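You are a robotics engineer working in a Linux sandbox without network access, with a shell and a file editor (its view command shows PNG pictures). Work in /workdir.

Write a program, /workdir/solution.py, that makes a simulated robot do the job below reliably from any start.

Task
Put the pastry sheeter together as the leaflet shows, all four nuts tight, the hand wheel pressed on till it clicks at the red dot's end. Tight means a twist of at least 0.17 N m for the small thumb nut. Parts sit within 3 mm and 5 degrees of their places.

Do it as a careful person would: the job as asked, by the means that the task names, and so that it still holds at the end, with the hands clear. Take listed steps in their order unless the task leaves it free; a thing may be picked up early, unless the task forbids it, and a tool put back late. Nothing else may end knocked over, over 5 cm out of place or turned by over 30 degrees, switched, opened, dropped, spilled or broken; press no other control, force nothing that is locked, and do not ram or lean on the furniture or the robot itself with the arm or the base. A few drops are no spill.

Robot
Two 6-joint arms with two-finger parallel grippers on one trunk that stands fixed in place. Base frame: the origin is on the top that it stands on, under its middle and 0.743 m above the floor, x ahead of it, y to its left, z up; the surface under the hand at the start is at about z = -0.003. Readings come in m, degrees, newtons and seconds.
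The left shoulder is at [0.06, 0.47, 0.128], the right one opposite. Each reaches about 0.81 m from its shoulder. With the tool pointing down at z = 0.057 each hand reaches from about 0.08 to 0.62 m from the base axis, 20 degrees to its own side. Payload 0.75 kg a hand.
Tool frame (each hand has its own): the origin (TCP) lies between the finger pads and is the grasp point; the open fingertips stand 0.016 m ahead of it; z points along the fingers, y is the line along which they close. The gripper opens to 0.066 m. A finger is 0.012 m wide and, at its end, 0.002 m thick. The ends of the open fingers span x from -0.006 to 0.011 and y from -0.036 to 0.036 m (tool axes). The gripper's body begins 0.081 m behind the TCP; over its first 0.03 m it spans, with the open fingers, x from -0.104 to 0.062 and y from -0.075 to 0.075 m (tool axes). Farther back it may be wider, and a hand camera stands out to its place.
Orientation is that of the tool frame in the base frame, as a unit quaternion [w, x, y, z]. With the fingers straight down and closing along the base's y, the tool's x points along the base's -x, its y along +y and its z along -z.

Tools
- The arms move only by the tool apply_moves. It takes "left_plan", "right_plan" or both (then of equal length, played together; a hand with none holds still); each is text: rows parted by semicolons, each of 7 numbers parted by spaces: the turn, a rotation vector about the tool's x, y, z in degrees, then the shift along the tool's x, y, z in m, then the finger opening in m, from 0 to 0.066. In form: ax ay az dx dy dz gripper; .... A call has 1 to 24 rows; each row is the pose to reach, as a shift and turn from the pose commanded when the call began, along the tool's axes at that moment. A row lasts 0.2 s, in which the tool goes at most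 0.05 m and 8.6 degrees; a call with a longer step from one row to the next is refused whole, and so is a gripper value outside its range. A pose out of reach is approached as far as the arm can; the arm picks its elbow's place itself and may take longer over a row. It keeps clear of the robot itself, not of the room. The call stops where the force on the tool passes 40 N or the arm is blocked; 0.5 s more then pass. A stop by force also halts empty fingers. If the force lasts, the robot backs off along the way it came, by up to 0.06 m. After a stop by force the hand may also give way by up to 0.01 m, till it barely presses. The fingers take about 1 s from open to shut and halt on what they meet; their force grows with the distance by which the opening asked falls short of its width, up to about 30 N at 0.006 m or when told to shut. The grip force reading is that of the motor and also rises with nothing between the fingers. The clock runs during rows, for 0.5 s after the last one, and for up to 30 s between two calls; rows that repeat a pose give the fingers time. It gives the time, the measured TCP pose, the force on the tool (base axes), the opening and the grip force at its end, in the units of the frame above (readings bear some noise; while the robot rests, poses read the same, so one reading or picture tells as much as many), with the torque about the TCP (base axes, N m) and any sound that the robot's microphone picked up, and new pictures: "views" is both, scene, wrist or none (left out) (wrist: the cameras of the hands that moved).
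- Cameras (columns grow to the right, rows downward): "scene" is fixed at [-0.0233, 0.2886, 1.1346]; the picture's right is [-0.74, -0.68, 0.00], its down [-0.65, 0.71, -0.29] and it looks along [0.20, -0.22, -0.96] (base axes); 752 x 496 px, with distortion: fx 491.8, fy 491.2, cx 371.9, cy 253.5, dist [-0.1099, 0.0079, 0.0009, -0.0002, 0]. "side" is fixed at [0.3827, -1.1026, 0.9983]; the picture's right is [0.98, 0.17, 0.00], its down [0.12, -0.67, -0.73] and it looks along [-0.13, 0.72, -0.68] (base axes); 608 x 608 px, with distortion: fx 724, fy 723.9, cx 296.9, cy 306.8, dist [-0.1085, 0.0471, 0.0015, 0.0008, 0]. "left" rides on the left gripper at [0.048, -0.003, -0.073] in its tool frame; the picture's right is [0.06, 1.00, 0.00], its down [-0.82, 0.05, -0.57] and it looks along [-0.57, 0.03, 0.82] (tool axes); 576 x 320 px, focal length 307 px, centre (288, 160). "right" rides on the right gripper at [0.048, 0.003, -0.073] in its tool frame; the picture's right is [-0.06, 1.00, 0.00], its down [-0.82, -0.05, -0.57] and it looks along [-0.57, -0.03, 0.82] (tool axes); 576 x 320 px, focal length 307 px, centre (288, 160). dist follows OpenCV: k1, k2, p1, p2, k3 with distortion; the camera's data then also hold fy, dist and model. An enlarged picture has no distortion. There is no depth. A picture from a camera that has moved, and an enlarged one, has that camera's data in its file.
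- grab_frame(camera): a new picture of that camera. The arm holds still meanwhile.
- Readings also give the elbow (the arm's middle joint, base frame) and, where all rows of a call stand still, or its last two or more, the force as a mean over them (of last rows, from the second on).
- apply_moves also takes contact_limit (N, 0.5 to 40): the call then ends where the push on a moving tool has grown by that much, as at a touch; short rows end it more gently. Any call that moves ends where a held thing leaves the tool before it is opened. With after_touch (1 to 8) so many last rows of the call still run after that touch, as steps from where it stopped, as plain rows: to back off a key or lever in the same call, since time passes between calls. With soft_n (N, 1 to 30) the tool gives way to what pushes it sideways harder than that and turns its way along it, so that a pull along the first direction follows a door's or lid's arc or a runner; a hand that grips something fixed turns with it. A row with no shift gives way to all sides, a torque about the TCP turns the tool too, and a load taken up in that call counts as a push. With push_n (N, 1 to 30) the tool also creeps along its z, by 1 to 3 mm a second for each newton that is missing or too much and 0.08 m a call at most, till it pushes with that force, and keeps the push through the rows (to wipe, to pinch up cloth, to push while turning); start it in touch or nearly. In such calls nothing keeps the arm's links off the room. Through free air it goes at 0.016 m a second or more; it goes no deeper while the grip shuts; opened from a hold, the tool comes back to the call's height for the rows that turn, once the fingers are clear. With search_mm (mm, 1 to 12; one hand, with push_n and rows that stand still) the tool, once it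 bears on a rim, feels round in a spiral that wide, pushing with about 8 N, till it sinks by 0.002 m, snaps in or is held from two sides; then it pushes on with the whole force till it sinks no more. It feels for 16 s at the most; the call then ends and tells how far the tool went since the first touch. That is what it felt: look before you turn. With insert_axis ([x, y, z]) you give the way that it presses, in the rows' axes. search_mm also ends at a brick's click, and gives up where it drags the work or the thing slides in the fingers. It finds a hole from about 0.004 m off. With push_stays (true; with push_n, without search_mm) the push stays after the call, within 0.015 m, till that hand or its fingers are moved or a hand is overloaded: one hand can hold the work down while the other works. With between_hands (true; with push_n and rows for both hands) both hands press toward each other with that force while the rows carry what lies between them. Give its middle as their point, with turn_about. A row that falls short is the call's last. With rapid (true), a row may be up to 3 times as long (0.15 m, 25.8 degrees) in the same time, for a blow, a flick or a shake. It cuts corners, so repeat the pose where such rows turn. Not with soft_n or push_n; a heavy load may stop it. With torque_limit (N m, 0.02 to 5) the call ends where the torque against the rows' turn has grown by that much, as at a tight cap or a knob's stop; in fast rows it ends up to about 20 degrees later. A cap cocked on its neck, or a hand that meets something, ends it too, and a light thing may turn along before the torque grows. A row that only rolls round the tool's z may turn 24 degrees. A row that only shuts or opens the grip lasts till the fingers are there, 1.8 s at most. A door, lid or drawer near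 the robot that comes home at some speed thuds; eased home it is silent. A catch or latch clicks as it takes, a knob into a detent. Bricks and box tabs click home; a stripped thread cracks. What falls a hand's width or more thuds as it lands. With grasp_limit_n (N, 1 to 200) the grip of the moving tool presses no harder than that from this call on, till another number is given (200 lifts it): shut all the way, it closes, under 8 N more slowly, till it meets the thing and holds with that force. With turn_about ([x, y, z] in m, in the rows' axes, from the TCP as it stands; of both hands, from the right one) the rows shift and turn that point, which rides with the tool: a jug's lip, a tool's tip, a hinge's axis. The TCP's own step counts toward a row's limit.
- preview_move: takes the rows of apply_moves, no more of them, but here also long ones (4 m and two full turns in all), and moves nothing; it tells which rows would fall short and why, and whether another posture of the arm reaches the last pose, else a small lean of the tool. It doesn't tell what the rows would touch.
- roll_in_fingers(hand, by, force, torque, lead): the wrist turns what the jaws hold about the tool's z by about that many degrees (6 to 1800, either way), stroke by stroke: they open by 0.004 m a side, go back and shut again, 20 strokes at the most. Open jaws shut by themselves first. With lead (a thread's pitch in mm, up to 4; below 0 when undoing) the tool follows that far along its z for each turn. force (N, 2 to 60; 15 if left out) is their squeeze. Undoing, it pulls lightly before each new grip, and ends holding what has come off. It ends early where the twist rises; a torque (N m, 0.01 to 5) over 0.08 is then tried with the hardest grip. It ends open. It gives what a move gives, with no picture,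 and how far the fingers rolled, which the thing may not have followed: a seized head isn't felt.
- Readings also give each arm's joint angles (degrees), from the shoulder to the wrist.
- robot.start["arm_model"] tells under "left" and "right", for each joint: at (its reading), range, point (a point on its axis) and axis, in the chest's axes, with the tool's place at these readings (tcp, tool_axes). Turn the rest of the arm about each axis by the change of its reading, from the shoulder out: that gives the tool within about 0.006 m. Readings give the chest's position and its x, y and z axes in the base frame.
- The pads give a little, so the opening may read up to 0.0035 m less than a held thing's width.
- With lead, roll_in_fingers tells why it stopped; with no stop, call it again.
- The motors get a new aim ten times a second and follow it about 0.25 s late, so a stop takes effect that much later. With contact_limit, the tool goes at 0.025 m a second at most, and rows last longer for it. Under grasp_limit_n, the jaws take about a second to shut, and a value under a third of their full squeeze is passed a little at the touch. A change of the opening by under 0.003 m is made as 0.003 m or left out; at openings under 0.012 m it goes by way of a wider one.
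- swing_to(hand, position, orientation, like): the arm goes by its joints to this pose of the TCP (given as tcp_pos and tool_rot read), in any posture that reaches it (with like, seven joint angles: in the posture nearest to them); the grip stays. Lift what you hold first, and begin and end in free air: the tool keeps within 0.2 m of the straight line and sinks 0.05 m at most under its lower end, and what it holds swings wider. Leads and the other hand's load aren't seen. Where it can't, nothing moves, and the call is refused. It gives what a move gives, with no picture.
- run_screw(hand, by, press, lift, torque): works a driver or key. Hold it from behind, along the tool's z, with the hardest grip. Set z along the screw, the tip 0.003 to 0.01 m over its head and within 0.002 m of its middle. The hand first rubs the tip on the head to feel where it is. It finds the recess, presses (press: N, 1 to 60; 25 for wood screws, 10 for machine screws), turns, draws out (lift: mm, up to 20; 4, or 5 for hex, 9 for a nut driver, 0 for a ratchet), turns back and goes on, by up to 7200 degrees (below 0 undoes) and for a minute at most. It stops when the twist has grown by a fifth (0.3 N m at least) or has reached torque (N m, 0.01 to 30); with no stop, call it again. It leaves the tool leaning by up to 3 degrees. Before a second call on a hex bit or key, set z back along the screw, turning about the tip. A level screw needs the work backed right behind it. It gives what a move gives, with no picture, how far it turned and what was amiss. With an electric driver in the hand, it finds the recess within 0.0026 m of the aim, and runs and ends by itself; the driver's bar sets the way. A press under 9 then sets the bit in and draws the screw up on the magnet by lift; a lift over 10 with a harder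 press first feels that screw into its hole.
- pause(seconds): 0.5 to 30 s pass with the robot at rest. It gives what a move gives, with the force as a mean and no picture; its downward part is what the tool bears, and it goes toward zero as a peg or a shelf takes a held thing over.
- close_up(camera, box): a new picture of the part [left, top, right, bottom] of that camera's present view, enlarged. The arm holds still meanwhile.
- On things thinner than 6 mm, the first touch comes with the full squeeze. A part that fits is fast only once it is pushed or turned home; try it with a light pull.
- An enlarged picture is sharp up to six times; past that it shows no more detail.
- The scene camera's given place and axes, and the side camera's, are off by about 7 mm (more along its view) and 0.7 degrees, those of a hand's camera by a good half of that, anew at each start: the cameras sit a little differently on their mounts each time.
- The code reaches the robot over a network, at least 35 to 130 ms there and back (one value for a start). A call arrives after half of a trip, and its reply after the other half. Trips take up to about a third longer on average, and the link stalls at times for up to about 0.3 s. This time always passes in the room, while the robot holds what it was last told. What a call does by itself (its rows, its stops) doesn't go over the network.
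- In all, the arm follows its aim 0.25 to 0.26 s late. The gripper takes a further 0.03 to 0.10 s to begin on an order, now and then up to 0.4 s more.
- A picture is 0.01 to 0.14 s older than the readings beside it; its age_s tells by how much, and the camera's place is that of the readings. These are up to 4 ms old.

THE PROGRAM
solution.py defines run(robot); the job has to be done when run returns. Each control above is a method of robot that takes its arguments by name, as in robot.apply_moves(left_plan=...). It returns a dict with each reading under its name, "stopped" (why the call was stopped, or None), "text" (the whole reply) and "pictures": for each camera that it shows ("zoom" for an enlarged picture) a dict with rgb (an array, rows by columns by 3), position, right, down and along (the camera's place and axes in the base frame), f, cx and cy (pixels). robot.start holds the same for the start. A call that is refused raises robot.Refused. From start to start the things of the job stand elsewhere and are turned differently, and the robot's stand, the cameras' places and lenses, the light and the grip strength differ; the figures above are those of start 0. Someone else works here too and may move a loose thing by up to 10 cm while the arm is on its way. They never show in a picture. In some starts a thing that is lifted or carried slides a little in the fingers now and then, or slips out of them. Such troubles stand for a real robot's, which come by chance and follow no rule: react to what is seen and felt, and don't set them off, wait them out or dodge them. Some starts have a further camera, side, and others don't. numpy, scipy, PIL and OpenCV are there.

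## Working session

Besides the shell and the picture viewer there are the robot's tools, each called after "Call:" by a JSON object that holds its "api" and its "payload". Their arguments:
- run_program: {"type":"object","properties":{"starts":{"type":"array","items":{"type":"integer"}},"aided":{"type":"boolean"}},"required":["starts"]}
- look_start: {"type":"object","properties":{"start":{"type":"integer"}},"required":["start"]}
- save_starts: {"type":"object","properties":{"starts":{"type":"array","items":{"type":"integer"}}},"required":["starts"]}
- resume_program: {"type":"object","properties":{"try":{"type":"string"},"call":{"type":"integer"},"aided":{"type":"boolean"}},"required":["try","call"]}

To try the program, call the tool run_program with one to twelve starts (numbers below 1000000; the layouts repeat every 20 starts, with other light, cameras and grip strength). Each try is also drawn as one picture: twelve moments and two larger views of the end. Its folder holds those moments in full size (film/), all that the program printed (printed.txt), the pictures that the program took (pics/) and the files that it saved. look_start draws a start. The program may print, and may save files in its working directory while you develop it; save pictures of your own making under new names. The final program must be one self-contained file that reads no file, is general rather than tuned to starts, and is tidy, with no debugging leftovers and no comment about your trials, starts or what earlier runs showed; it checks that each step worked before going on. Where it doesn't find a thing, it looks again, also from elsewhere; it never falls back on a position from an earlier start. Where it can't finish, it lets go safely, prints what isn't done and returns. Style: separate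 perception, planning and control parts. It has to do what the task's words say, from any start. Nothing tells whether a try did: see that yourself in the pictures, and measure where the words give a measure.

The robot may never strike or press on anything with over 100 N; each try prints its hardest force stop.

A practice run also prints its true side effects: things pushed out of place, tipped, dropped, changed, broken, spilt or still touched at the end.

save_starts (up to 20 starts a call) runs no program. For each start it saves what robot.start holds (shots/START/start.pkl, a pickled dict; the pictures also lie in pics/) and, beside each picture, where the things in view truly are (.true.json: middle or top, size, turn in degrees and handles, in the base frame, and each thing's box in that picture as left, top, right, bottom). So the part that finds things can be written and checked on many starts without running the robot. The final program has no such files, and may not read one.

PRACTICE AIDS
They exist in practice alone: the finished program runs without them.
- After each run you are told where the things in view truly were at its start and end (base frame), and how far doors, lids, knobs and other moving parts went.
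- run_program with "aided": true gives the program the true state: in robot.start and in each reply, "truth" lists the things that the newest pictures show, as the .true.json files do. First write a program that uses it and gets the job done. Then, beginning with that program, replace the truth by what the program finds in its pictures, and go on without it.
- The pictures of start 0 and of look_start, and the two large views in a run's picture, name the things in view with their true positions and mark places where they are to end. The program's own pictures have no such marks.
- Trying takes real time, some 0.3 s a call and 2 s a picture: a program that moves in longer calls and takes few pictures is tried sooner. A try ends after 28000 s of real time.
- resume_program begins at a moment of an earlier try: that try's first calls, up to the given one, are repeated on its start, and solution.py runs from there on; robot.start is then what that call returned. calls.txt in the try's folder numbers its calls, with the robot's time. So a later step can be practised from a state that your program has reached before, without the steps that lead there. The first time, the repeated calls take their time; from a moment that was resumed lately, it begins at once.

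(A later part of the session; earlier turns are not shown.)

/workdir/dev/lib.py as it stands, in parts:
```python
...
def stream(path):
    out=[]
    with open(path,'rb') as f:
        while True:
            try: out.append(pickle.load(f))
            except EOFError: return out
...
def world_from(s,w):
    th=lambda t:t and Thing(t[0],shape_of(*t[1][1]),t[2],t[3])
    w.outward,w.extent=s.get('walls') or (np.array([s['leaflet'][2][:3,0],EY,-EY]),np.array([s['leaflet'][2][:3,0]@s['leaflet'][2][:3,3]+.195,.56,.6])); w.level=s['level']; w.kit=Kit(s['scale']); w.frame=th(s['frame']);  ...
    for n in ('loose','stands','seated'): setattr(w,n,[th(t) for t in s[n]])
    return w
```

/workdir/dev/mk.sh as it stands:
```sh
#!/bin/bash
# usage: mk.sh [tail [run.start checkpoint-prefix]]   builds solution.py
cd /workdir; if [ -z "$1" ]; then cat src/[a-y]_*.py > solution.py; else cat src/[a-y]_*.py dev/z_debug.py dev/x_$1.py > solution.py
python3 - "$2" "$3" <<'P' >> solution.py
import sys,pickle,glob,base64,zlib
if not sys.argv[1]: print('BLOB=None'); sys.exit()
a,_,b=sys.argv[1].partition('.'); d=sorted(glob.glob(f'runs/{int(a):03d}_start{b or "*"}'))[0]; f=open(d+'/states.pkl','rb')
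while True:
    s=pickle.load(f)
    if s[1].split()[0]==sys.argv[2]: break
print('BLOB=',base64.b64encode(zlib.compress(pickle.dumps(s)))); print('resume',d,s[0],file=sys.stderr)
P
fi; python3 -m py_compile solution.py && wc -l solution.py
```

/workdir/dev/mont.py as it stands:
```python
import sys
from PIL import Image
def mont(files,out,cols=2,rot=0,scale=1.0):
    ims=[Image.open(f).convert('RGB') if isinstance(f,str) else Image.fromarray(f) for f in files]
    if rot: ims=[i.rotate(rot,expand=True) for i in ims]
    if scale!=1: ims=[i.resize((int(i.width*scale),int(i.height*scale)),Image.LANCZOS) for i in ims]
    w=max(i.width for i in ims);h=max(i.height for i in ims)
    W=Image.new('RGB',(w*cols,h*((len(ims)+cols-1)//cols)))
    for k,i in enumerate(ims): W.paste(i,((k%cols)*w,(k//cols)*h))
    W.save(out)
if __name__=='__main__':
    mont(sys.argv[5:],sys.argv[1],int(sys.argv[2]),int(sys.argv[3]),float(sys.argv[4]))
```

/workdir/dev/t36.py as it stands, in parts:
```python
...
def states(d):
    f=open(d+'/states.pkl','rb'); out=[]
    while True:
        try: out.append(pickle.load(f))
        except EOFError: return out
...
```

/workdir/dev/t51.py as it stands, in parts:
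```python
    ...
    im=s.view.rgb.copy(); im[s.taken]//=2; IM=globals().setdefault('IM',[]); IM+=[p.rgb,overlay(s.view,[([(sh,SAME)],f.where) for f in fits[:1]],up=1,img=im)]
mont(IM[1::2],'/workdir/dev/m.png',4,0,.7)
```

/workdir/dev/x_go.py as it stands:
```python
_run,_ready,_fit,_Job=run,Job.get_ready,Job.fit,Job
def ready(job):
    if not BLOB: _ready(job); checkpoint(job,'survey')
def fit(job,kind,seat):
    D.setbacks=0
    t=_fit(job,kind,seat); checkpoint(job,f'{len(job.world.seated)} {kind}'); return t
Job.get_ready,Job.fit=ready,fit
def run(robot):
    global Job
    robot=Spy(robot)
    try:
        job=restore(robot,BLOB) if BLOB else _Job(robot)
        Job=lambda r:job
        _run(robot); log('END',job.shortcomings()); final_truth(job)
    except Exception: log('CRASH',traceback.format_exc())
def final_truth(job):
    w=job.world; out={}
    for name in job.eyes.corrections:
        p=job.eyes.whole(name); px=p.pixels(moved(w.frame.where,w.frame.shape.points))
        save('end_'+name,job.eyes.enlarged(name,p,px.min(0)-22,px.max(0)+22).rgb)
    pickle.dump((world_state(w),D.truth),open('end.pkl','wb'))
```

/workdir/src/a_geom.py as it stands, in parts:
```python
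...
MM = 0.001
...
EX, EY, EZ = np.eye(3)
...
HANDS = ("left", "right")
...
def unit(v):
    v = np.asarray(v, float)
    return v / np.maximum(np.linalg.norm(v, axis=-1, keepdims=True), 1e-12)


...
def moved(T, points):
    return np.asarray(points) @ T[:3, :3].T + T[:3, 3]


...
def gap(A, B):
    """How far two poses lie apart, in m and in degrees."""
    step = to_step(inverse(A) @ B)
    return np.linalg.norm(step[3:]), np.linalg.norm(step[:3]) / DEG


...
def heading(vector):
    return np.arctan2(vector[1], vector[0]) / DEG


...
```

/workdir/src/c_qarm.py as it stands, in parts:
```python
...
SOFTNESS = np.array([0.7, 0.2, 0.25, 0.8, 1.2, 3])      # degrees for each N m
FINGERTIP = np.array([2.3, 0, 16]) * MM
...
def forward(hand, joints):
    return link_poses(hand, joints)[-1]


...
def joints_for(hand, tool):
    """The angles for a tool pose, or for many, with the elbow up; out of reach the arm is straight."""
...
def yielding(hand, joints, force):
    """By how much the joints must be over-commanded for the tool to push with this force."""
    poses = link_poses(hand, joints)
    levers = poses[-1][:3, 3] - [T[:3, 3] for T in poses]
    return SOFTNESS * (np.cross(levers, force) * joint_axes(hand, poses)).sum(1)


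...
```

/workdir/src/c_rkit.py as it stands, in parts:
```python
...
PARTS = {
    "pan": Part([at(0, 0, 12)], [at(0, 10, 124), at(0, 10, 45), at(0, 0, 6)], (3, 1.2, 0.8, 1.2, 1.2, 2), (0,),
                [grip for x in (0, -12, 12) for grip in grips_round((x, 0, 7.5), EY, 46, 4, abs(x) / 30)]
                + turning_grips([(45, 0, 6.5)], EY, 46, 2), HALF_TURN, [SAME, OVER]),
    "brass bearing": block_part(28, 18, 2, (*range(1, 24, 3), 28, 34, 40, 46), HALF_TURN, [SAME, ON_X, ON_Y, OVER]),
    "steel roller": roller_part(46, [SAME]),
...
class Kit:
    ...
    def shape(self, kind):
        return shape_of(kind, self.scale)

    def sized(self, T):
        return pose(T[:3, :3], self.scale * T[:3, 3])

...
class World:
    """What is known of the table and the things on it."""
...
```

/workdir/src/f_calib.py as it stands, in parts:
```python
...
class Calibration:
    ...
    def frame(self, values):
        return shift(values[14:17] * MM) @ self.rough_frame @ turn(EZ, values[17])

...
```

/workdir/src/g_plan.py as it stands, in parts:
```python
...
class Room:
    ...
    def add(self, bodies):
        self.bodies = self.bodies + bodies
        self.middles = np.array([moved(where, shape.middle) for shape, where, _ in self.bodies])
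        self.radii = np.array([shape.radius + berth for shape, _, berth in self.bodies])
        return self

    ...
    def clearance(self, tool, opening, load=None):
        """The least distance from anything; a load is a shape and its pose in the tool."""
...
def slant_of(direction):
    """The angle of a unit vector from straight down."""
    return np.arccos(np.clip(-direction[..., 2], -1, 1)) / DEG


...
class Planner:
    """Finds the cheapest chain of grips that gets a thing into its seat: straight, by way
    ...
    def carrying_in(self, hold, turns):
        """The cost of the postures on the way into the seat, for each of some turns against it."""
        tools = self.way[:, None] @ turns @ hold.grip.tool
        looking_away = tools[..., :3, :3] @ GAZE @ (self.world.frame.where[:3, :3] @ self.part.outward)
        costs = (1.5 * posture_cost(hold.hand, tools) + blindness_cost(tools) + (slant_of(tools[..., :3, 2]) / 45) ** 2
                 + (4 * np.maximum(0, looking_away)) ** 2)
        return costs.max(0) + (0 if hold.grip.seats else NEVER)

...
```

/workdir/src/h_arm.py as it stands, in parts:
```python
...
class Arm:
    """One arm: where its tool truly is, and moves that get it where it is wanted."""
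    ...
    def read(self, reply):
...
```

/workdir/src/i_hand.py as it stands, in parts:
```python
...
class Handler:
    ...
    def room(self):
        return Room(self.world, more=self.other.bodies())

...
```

```bash
cd /workdir && cat > dev/t60.py <<'E'
exec(open('/workdir/dev/lib.py').read())
import glob,time
seen=set()
for d in sorted(glob.glob(f'/workdir/runs/05[5-8]_*'))[::-1]:
    n=int(d.split('start')[-1]); st=list(stream(d+'/states.pkl'))[-1]
    if 'wheel' not in st[1] or n%20 in seen or str(n%20) not in sys.argv[1:]: continue
    seen.add(n%20); w=world_from(st[2]['world'],World()); wh=w.seated.pop(); F=w.frame.where; way=-F[:3,0]
    seat=w.kit.sized(PARTS['wheel'].seats[0]); P=Planner(w,wh,seat,None)
    print(f'L{n%20}','wheel at',(F@seat)[:2,3].round(2),'push heading %.0f'%heading(way),'handle now',(wh.where[:3,2]).round(1)[1:],'stand',[t.where[:2,3].round(2) for t in w.stands if 'wheel' in t.kind])
    for hand in HANDS:
        R=[]
        for h in P.holds:
            if h.hand!=hand: continue
            cs=P.carrying_in(h,P.ways_round)+P.brushing
            for c,T in zip(cs,P.ways_round):
                if c<12:
                    tool=F@seat@T@h.grip.tool; q=joints_for(hand,tool)
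                    aside=unit(moved(T@h.grip.tool,.6*FINGERTIP)*(0,1,1))
                    R.append((c,[.07/gap(tool,forward(hand,q+yielding(hand,q,-F[:3,:3]@(EX+s*aside))))[0] for s in (0,.35,.65)],aside[1:],tool,h.grip.width))
        for name,key in (('cheap',lambda r:r[0]),('strong',lambda r:.3*r[0]-r[1][2])):
            for r in sorted(R,key=key)[:400]:
                if P.room.clearance(r[3],r[4]+6*MM)>1.5*MM:
                    print('  ',hand[0],name,'cost %.1f'%r[0],np.round(r[1]),'aside',r[2].round(1),'lean %.0f'%slant_of(r[3][:3,2]),'along %.1f'%(r[3][:3,2]@way),'w %.1f'%(r[4]/MM/w.kit.scale)); break
E
python3 dev/t60.py 3 6 8 9 11 13 14 17 19
```

```text
L3 wheel at [0.26 0.07] push heading -13 handle now [-0.3  1. ] stand [array([ 0.24, -0.29])]
   l cheap cost 0.0 [31. 35. 39.] aside [-0.5  0.9] lean 0 along 0.0 w 12.1
   l strong cost 6.2 [38. 57. 87.] aside [-0.9  0.5] lean 60 along 0.9 w 12.1
   r cheap cost 0.4 [16. 15. 15.] aside [-0.3  1. ] lean 15 along 0.0 w 12.1
   r strong cost 1.8 [18. 19. 20.] aside [1. 0.] lean 31 along 0.2 w 12.1
L8 wheel at [ 0.49 -0.06] push heading 167 handle now [-0.5  0.9] stand [array([ 0.27, -0.39])]
   r cheap cost 1.5 [17. 15. 13.] aside [-0.9  0.5] lean 30 along 0.0 w 12.1
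   r strong cost 5.0 [16. 17. 18.] aside [0.5 0.9] lean 31 along 0.2 w 12.1
L9 wheel at [0.48 0.  ] push heading -173 handle now [0.5 0.9] stand [array([ 0.25, -0.44])]
   l cheap cost 11.2 [16. 14. 13.] aside [0.5 0.9] lean 30 along 0.0 w 12.1
   l strong cost 11.5 [15. 14. 13.] aside [0.3 1. ] lean 45 along 0.0 w 12.1
L17 wheel at [ 0.42 -0.07] push heading 101 handle now [-0.5  0.9] stand [array([ 0.19, -0.38])]
   r cheap cost 0.0 [22. 22. 22.] aside [0. 1.] lean 0 along 0.0 w 12.1
   r strong cost 6.2 [26. 37. 54.] aside [-0.9  0.5] lean 60 along 0.9 w 12.1
L19 wheel at [ 0.47 -0.05] push heading 175 handle now [-0.9  0.5] stand [array([ 0.15, -0.3 ])]
   l cheap cost 6.2 [16. 13. 11.] aside [0.9 0.5] lean 60 along 0.0 w 11.4
   l strong cost 6.2 [16. 13. 11.] aside [0.9 0.5] lean 60 along 0.0 w 11.4
   r cheap cost 1.5 [19. 16. 14.] aside [-0.5  0.9] lean 30 along -0.0 w 12.1
   r strong cost 8.7 [18. 21. 23.] aside [0.7 0.7] lean 48 along 0.3 w 12.1
L6 wheel at [0.45 0.05] push heading 168 handle now [-1.  -0.3] stand [array([ 0.22, -0.34])]
   l cheap cost 2.4 [24. 19. 17.] aside [0.5 0.9] lean 30 along 0.0 w 12.1
   l strong cost 2.4 [24. 19. 17.] aside [0.5 0.9] lean 30 along 0.0 w 12.1
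   r cheap cost 3.3 [14. 13. 12.] aside [-0.5  0.9] lean 30 along -0.0 w 12.1
   r strong cost 5.0 [13. 13. 13.] aside [0.2 1. ] lean 46 along 0.2 w 12.1
L14 wheel at [0.49 0.01] push heading 174 handle now [-0.7  0.7] stand [array([ 0.32, -0.27])]
   r cheap cost 4.1 [15. 13. 11.] aside [-0.7  0.7] lean 45 along -0.0 w 12.1
   r strong cost 4.1 [15. 13. 11.] aside [-0.7  0.7] lean 45 along -0.0 w 12.1
L13 wheel at [ 0.46 -0.01] push heading -171 handle now [-0.7  0.7] stand [array([ 0.24, -0.41])]
   l cheap cost 2.1 [16. 14. 12.] aside [0.9 0.5] lean 30 along -0.0 w 12.1
   l strong cost 10.0 [14. 16. 18.] aside [-0.9  0.5] lean 61 along 0.2 w 12.1
   r cheap cost 6.1 [21. 16. 13.] aside [-0.9  0.5] lean 30 along 0.0 w 12.1
   r strong cost 6.1 [21. 16. 13.] aside [-0.9  0.5] lean 30 along 0.0 w 12.1
L11 wheel at [ 0.22 -0.01] push heading -9 handle now [-0.3  1. ] stand [array([ 0.22, -0.37])]
   l cheap cost 0.0 [22. 22. 21.] aside [0. 1.] lean 0 along 0.0 w 12.1
   l strong cost 3.1 [26. 32. 39.] aside [-1.   0.3] lean 33 along 0.5 w 12.1
   r cheap cost 0.0 [21. 21. 20.] aside [0. 1.] lean 0 along 0.0 w 12.1
   r strong cost 2.0 [26. 27. 29.] aside [0.9 0.5] lean 31 along 0.2 w 12.1
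```

```bash
cd /workdir && cat dev/x_go.py > dev/x_wheel.py; cat >> dev/x_wheel.py <<'E'
_p2=Arm.press
def press2(s,d,f,far): return _p2(s,d,f*min(1,9/np.linalg.norm(f)) if s.held else f,far)
Arm.press=press2
E
dev/mk.sh wheel 58.91 18
```

```text
3402 solution.py
resume runs/058_start91 1314
```

Call:
{"api": "resume_program", "payload": {"try": "058_start91", "call": 1314, "aided": true}}

```text
start 91: the program ran to its end; ended at 2306 s after 88 calls; force stops 0; side effects: none; picture: runs/062_start91/film.png
truly, at the start (base frame, m): sheeter frame middle [0.336, -0.028, 0.052], turned 171.0 degrees; flour pan middle [0.35, 0.391, -0.004], turned -19.0 degrees; brass bearing middle [0.235, -0.141, -0.001], turned 164.0 degrees; brass bearing middle [0.403, -0.179, -0.001], turned 147.0 degrees; blue gap block middle [0.12, -0.197, 0.009], turned 7.0 degrees; blue gap block middle [0.44, -0.341, 0.009], turned 55.0 degrees; black bearing middle [0.321, -0.33, 0.002], turned -158.0 degrees; black bearing middle [0.187, -0.154, 0.002], turned -170.0 degrees; steel drive roller middle [0.145, 0.286, 0.013], turned 177.0 degrees; white upper roller middle [0.21, 0.292, 0.013], turned 177.0 degrees; clamp bar middle [0.065, -0.083, -0.005], turned 25.0 degrees; feed board middle [0.359, 0.149, 0.014], turned -151.0 degrees; clamp bar middle [0.071, -0.256, -0.005], turned 104.0 degrees; feed board middle [0.482, 0.355, 0.014], turned 74.0 degrees; finger guard middle [0.166, 0.084, 0.013], turned -76.0 degrees; small thumb nut middle [0.318, -0.218, -0.002], turned 21.0 degrees
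truly, at the end (base frame, m): sheeter frame middle [0.333, -0.032, 0.052], turned 173.0 degrees; flour pan middle [0.333, -0.032, 0.01], turned 173.0 degrees; brass bearing middle [0.414, -0.041, 0.027], turned 173.0 degrees; brass bearing middle [0.253, -0.023, 0.027], turned 173.0 degrees; blue gap block middle [0.413, -0.041, 0.054], turned 174.0 degrees; blue gap block middle [0.252, -0.023, 0.054], turned 173.0 degrees; black bearing middle [0.252, -0.023, 0.084], turned -7.0 degrees; black bearing middle [0.414, -0.042, 0.084], turned 173.0 degrees; steel drive roller middle [0.325, -0.031, 0.035], turned -96.0 degrees; white upper roller middle [0.332, -0.032, 0.072], turned -96.0 degrees; clamp bar middle [0.414, -0.042, 0.101], turned -7.0 degrees; feed board middle [0.328, -0.078, 0.027], turned -7.0 degrees; clamp bar middle [0.253, -0.023, 0.101], turned -6.0 degrees; feed board middle [0.339, 0.014, 0.027], turned 173.0 degrees; finger guard middle [0.336, -0.003, 0.079], turned 173.0 degrees; small thumb nut middle [0.255, 0.001, 0.114], turned 15.0 degrees
The sheeter is put together.
```

```bash
cd /workdir; grep -v "fit#" $(ls -d runs/06*_start91 | tail -1)/log.txt | cut -c1-150 | tail -n +8
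```

```text
[1352 2235s]   z=43 err [-0.4 -0.2 -0.1  0.2 -1.  -0.1] F [ 0 -2 -1] slip [-0.2  2.2 -3.1] 
[1355 2237s]   z=43 err [ 0.1  0.2  0.2 -1.   0.   0.4] F [-1 -3  0] slip [-0.4  2.3 -3.2] 
[1357 2240s]     F [-1.  3. -1.] 11 [213.5   6.3  62.6]
[1358 2241s]     F [-1.  2.  1.] 15 [213.5   6.3  62.6]
[1359 2242s]     F [-0. -2. -1.] 16 [213.3   5.6  62.2]
[1359 2242s]  PRESSED right 0N clicks 0 F [-0. -2. -1.]
[1364 2244s]   z=43 err [ 0.3 -0.   0.3  1.1  0.9 -0.3] F [ 0  3 -1] slip [-0.3  2.4 -3.3] 
[1365 2245s]     F [-2.  3.  6.] 18 [213.7   4.8  62. ]
[1366 2246s]     F [-3.  3.  5.] 12 [213.8   4.4  62. ]
[1367 2247s]     F [-5.  2.  7.] 19 [213.8   3.8  61.7]
[1368 2248s]     F [-6.  2.  6.] 27 [213.9   3.8  61.7]
[1369 2249s]     F [-6.  4.  6.] 32 [213.9   3.8  61.6]
[1370 2250s]     F [-0.  1.  2.] 31 [214.1   3.7  61.5]
[1370 2250s]  PRESSED right 0N clicks 0 F [-0.  1.  2.]
[1374 2255s]  SEATED wheel [0. 0. 0. 0. 0. 0.] s=0.59 ok=0 
[1383 2280s]     F [-3. -0. -0.] 13 [188.8   1.1  52.2]
[1384 2281s]     F [-6.  3.  1.] 16 [189.    0.9  52.3]
[1385 2282s]     F [-8.  3.  1.] 22 [189.1   0.7  52.6]
[1386 2283s]     F [-10.   3.  -0.] 30 [188.9   0.6  52.6]
[1387 2284s]     F [-11.   4.  -1.] 38 [189.7   0.2  52.8]
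[1388 2285s]     F [-16.   4.  -2.] 46 [189.8   0.2  53.1]
[1389 2286s]     F [-16.   5.  -2.] 56 [189.8   0.3  53.3]
[1390 2287s]    > apply_moves heard: snap
[1390 2287s]     F [-20.   7.  -4.] 62 [190.7  -0.3  53.7]
[1391 2287s]     F [-18.   7.  -4.] 70 [191.   -0.4  53.8]
[1392 2289s]     F [-0.  2. -2.] 71 [190.9   0.2  54.2]
[1392 2289s]  PRESSED right 1N clicks 1 F [-0.  2. -2.]
[1396 2296s] CHECKPOINT 1396 19 wheel MB 132
[1398 2306s] END []
```

```bash
cd /workdir && python3 - <<'E'
import cv2,glob,numpy as np
fs=['runs/062_start91','runs/061_start91','runs/059_start91']+sorted(glob.glob('runs/058_*'))[:7]+sorted(glob.glob('runs/057_*'))[:2]
ims=[]
for f in fs:
    im=cv2.imread(f+'/end_side.jpg') if glob.glob(f+'/end_side.jpg') else cv2.imread(f+'/end_scene.jpg')
    h,w=im.shape[:2]; im=cv2.resize(im[:,(w-h)//2:(w+h)//2],(340,340),interpolation=cv2.INTER_AREA); cv2.putText(im,f[5:],(4,18),0,.55,(0,255,255),2); ims.append(im)
cv2.imwrite('dev/m.png',np.vstack([np.hstack(ims[i:i+4]) for i in (0,4,8)]))
E
```

```text
(no output)
```

View /workdir/dev/m.png

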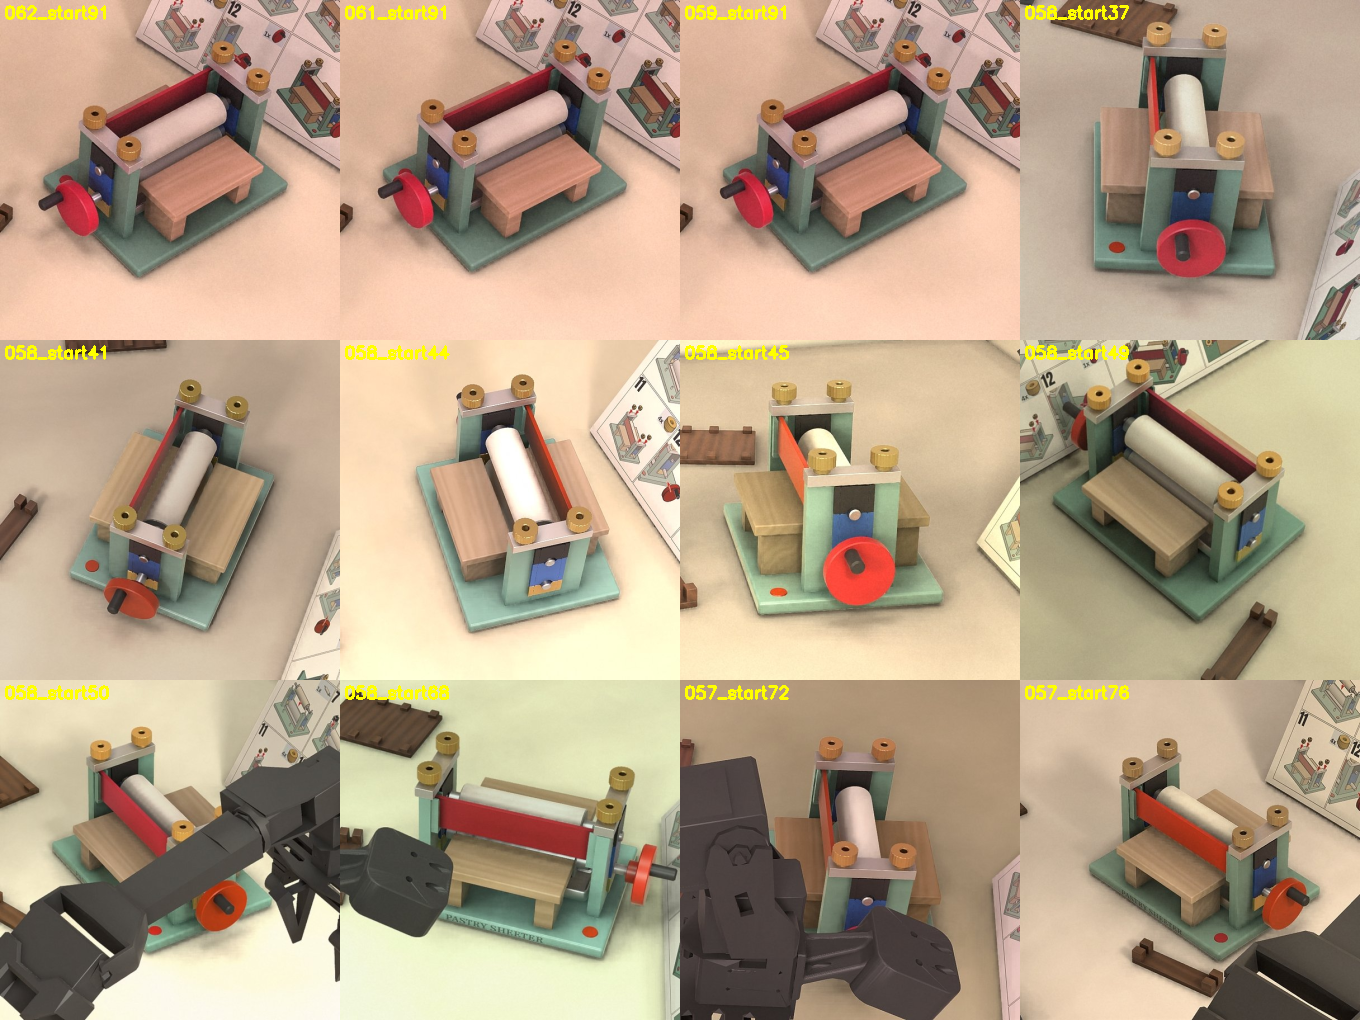

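```bash
cd /workdir && python3 - <<'E'
s=open('dev/t60.py').read()
s=s.replace("[.07/gap(tool,forward(hand,q+yielding(hand,q,-F[:3,:3]@(EX+s*aside))))[0] for s in (0,.35,.65)]","[10/abs(yielding(hand,q,-F[:3,:3]@(EX+s*aside))[0]/SOFTNESS[0]) for s in (-.35,0,.35,.65)]")
s=s.replace(".3*r[0]-r[1][2]",".6*r[0]-min(26,max(r[1]))")
open('dev/t60.py','w').write(s)
E
python3 dev/t60.py 3 6 8 9 11 13 14 17 19 | cut -c1-110
```

```text
L3 wheel at [0.26 0.07] push heading -13 handle now [-0.3  1. ] stand [array([ 0.24, -0.29])]
   l cheap cost 0.0 [26. 30. 35. 40.] aside [-0.5  0.9] lean 0 along 0.0 w 12.1
   l strong cost 0.0 [26. 30. 35. 40.] aside [-0.5  0.9] lean 0 along 0.0 w 12.1
   r cheap cost 0.4 [18. 17. 17. 17.] aside [-0.3  1. ] lean 15 along 0.0 w 12.1
   r strong cost 0.6 [18. 18. 19. 19.] aside [1.  0.3] lean 18 along 0.2 w 12.1
L8 wheel at [ 0.49 -0.06] push heading 167 handle now [-0.5  0.9] stand [array([ 0.27, -0.39])]
   r cheap cost 1.5 [27. 21. 17. 15.] aside [-0.9  0.5] lean 30 along 0.0 w 12.1
   r strong cost 1.5 [27. 21. 17. 15.] aside [-0.9  0.5] lean 30 along 0.0 w 12.1
L9 wheel at [0.48 0.  ] push heading -173 handle now [0.5 0.9] stand [array([ 0.25, -0.44])]
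   l cheap cost 11.2 [23. 20. 18. 16.] aside [0.5 0.9] lean 30 along 0.0 w 12.1
   l strong cost 11.6 [27. 20. 17. 14.] aside [0.9 0.5] lean 30 along -0.0 w 12.1
L17 wheel at [ 0.42 -0.07] push heading 101 handle now [-0.5  0.9] stand [array([ 0.19, -0.38])]
   r cheap cost 0.0 [24. 24. 24. 24.] aside [0. 1.] lean 0 along 0.0 w 12.1
   r strong cost 0.2 [20. 25. 32. 42.] aside [-0.9  0.5] lean 10 along 0.2 w 12.1
L19 wheel at [ 0.47 -0.05] push heading 175 handle now [-0.9  0.5] stand [array([ 0.15, -0.3 ])]
   l cheap cost 6.2 [32. 22. 17. 14.] aside [0.9 0.5] lean 60 along 0.0 w 11.4
   l strong cost 6.2 [32. 22. 17. 14.] aside [0.9 0.5] lean 60 along 0.0 w 11.4
   r cheap cost 1.5 [27. 23. 20. 18.] aside [-0.5  0.9] lean 30 along -0.0 w 12.1
   r strong cost 1.5 [27. 23. 20. 18.] aside [-0.5  0.9] lean 30 along -0.0 w 12.1
L6 wheel at [0.45 0.05] push heading 168 handle now [-1.  -0.3] stand [array([ 0.22, -0.34])]
   l cheap cost 2.4 [43. 31. 25. 21.] aside [0.5 0.9] lean 30 along 0.0 w 12.1
   l strong cost 2.4 [43. 31. 25. 21.] aside [0.5 0.9] lean 30 along 0.0 w 12.1
   r cheap cost 3.3 [19. 18. 16. 15.] aside [-0.5  0.9] lean 30 along -0.0 w 12.1
   r strong cost 4.4 [22. 18. 15. 13.] aside [-1.  -0.2] lean 46 along 0.2 w 12.1
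L14 wheel at [0.49 0.01] push heading 174 handle now [-0.7  0.7] stand [array([ 0.32, -0.27])]
   r cheap cost 4.1 [25. 20. 17. 15.] aside [-0.7  0.7] lean 45 along -0.0 w 12.1
   r strong cost 6.2 [26. 20. 16. 14.] aside [-0.9  0.5] lean 60 along -0.0 w 11.4
L13 wheel at [ 0.46 -0.01] push heading -171 handle now [-0.7  0.7] stand [array([ 0.24, -0.41])]
   l cheap cost 2.1 [25. 20. 16. 14.] aside [0.9 0.5] lean 30 along -0.0 w 12.1
   l strong cost 2.1 [25. 20. 16. 14.] aside [0.9 0.5] lean 30 along -0.0 w 12.1
   r cheap cost 6.1 [45. 27. 19. 16.] aside [-0.9  0.5] lean 30 along 0.0 w 12.1
   r strong cost 6.1 [45. 27. 19. 16.] aside [-0.9  0.5] lean 30 along 0.0 w 12.1
L11 wheel at [ 0.22 -0.01] push heading -9 handle now [-0.3  1. ] stand [array([ 0.22, -0.37])]
   l cheap cost 0.0 [22. 22. 22. 22.] aside [0. 1.] lean 0 along 0.0 w 12.1
   l strong cost 0.2 [20. 23. 27. 32.] aside [-0.8  0.5] lean 10 along 0.2 w 12.1
   r cheap cost 0.0 [21. 21. 21. 21.] aside [0. 1.] lean 0 along 0.0 w 12.1
   r strong cost 0.6 [21. 22. 23. 24.] aside [1.  0.3] lean 18 along 0.2 w 12.1
```

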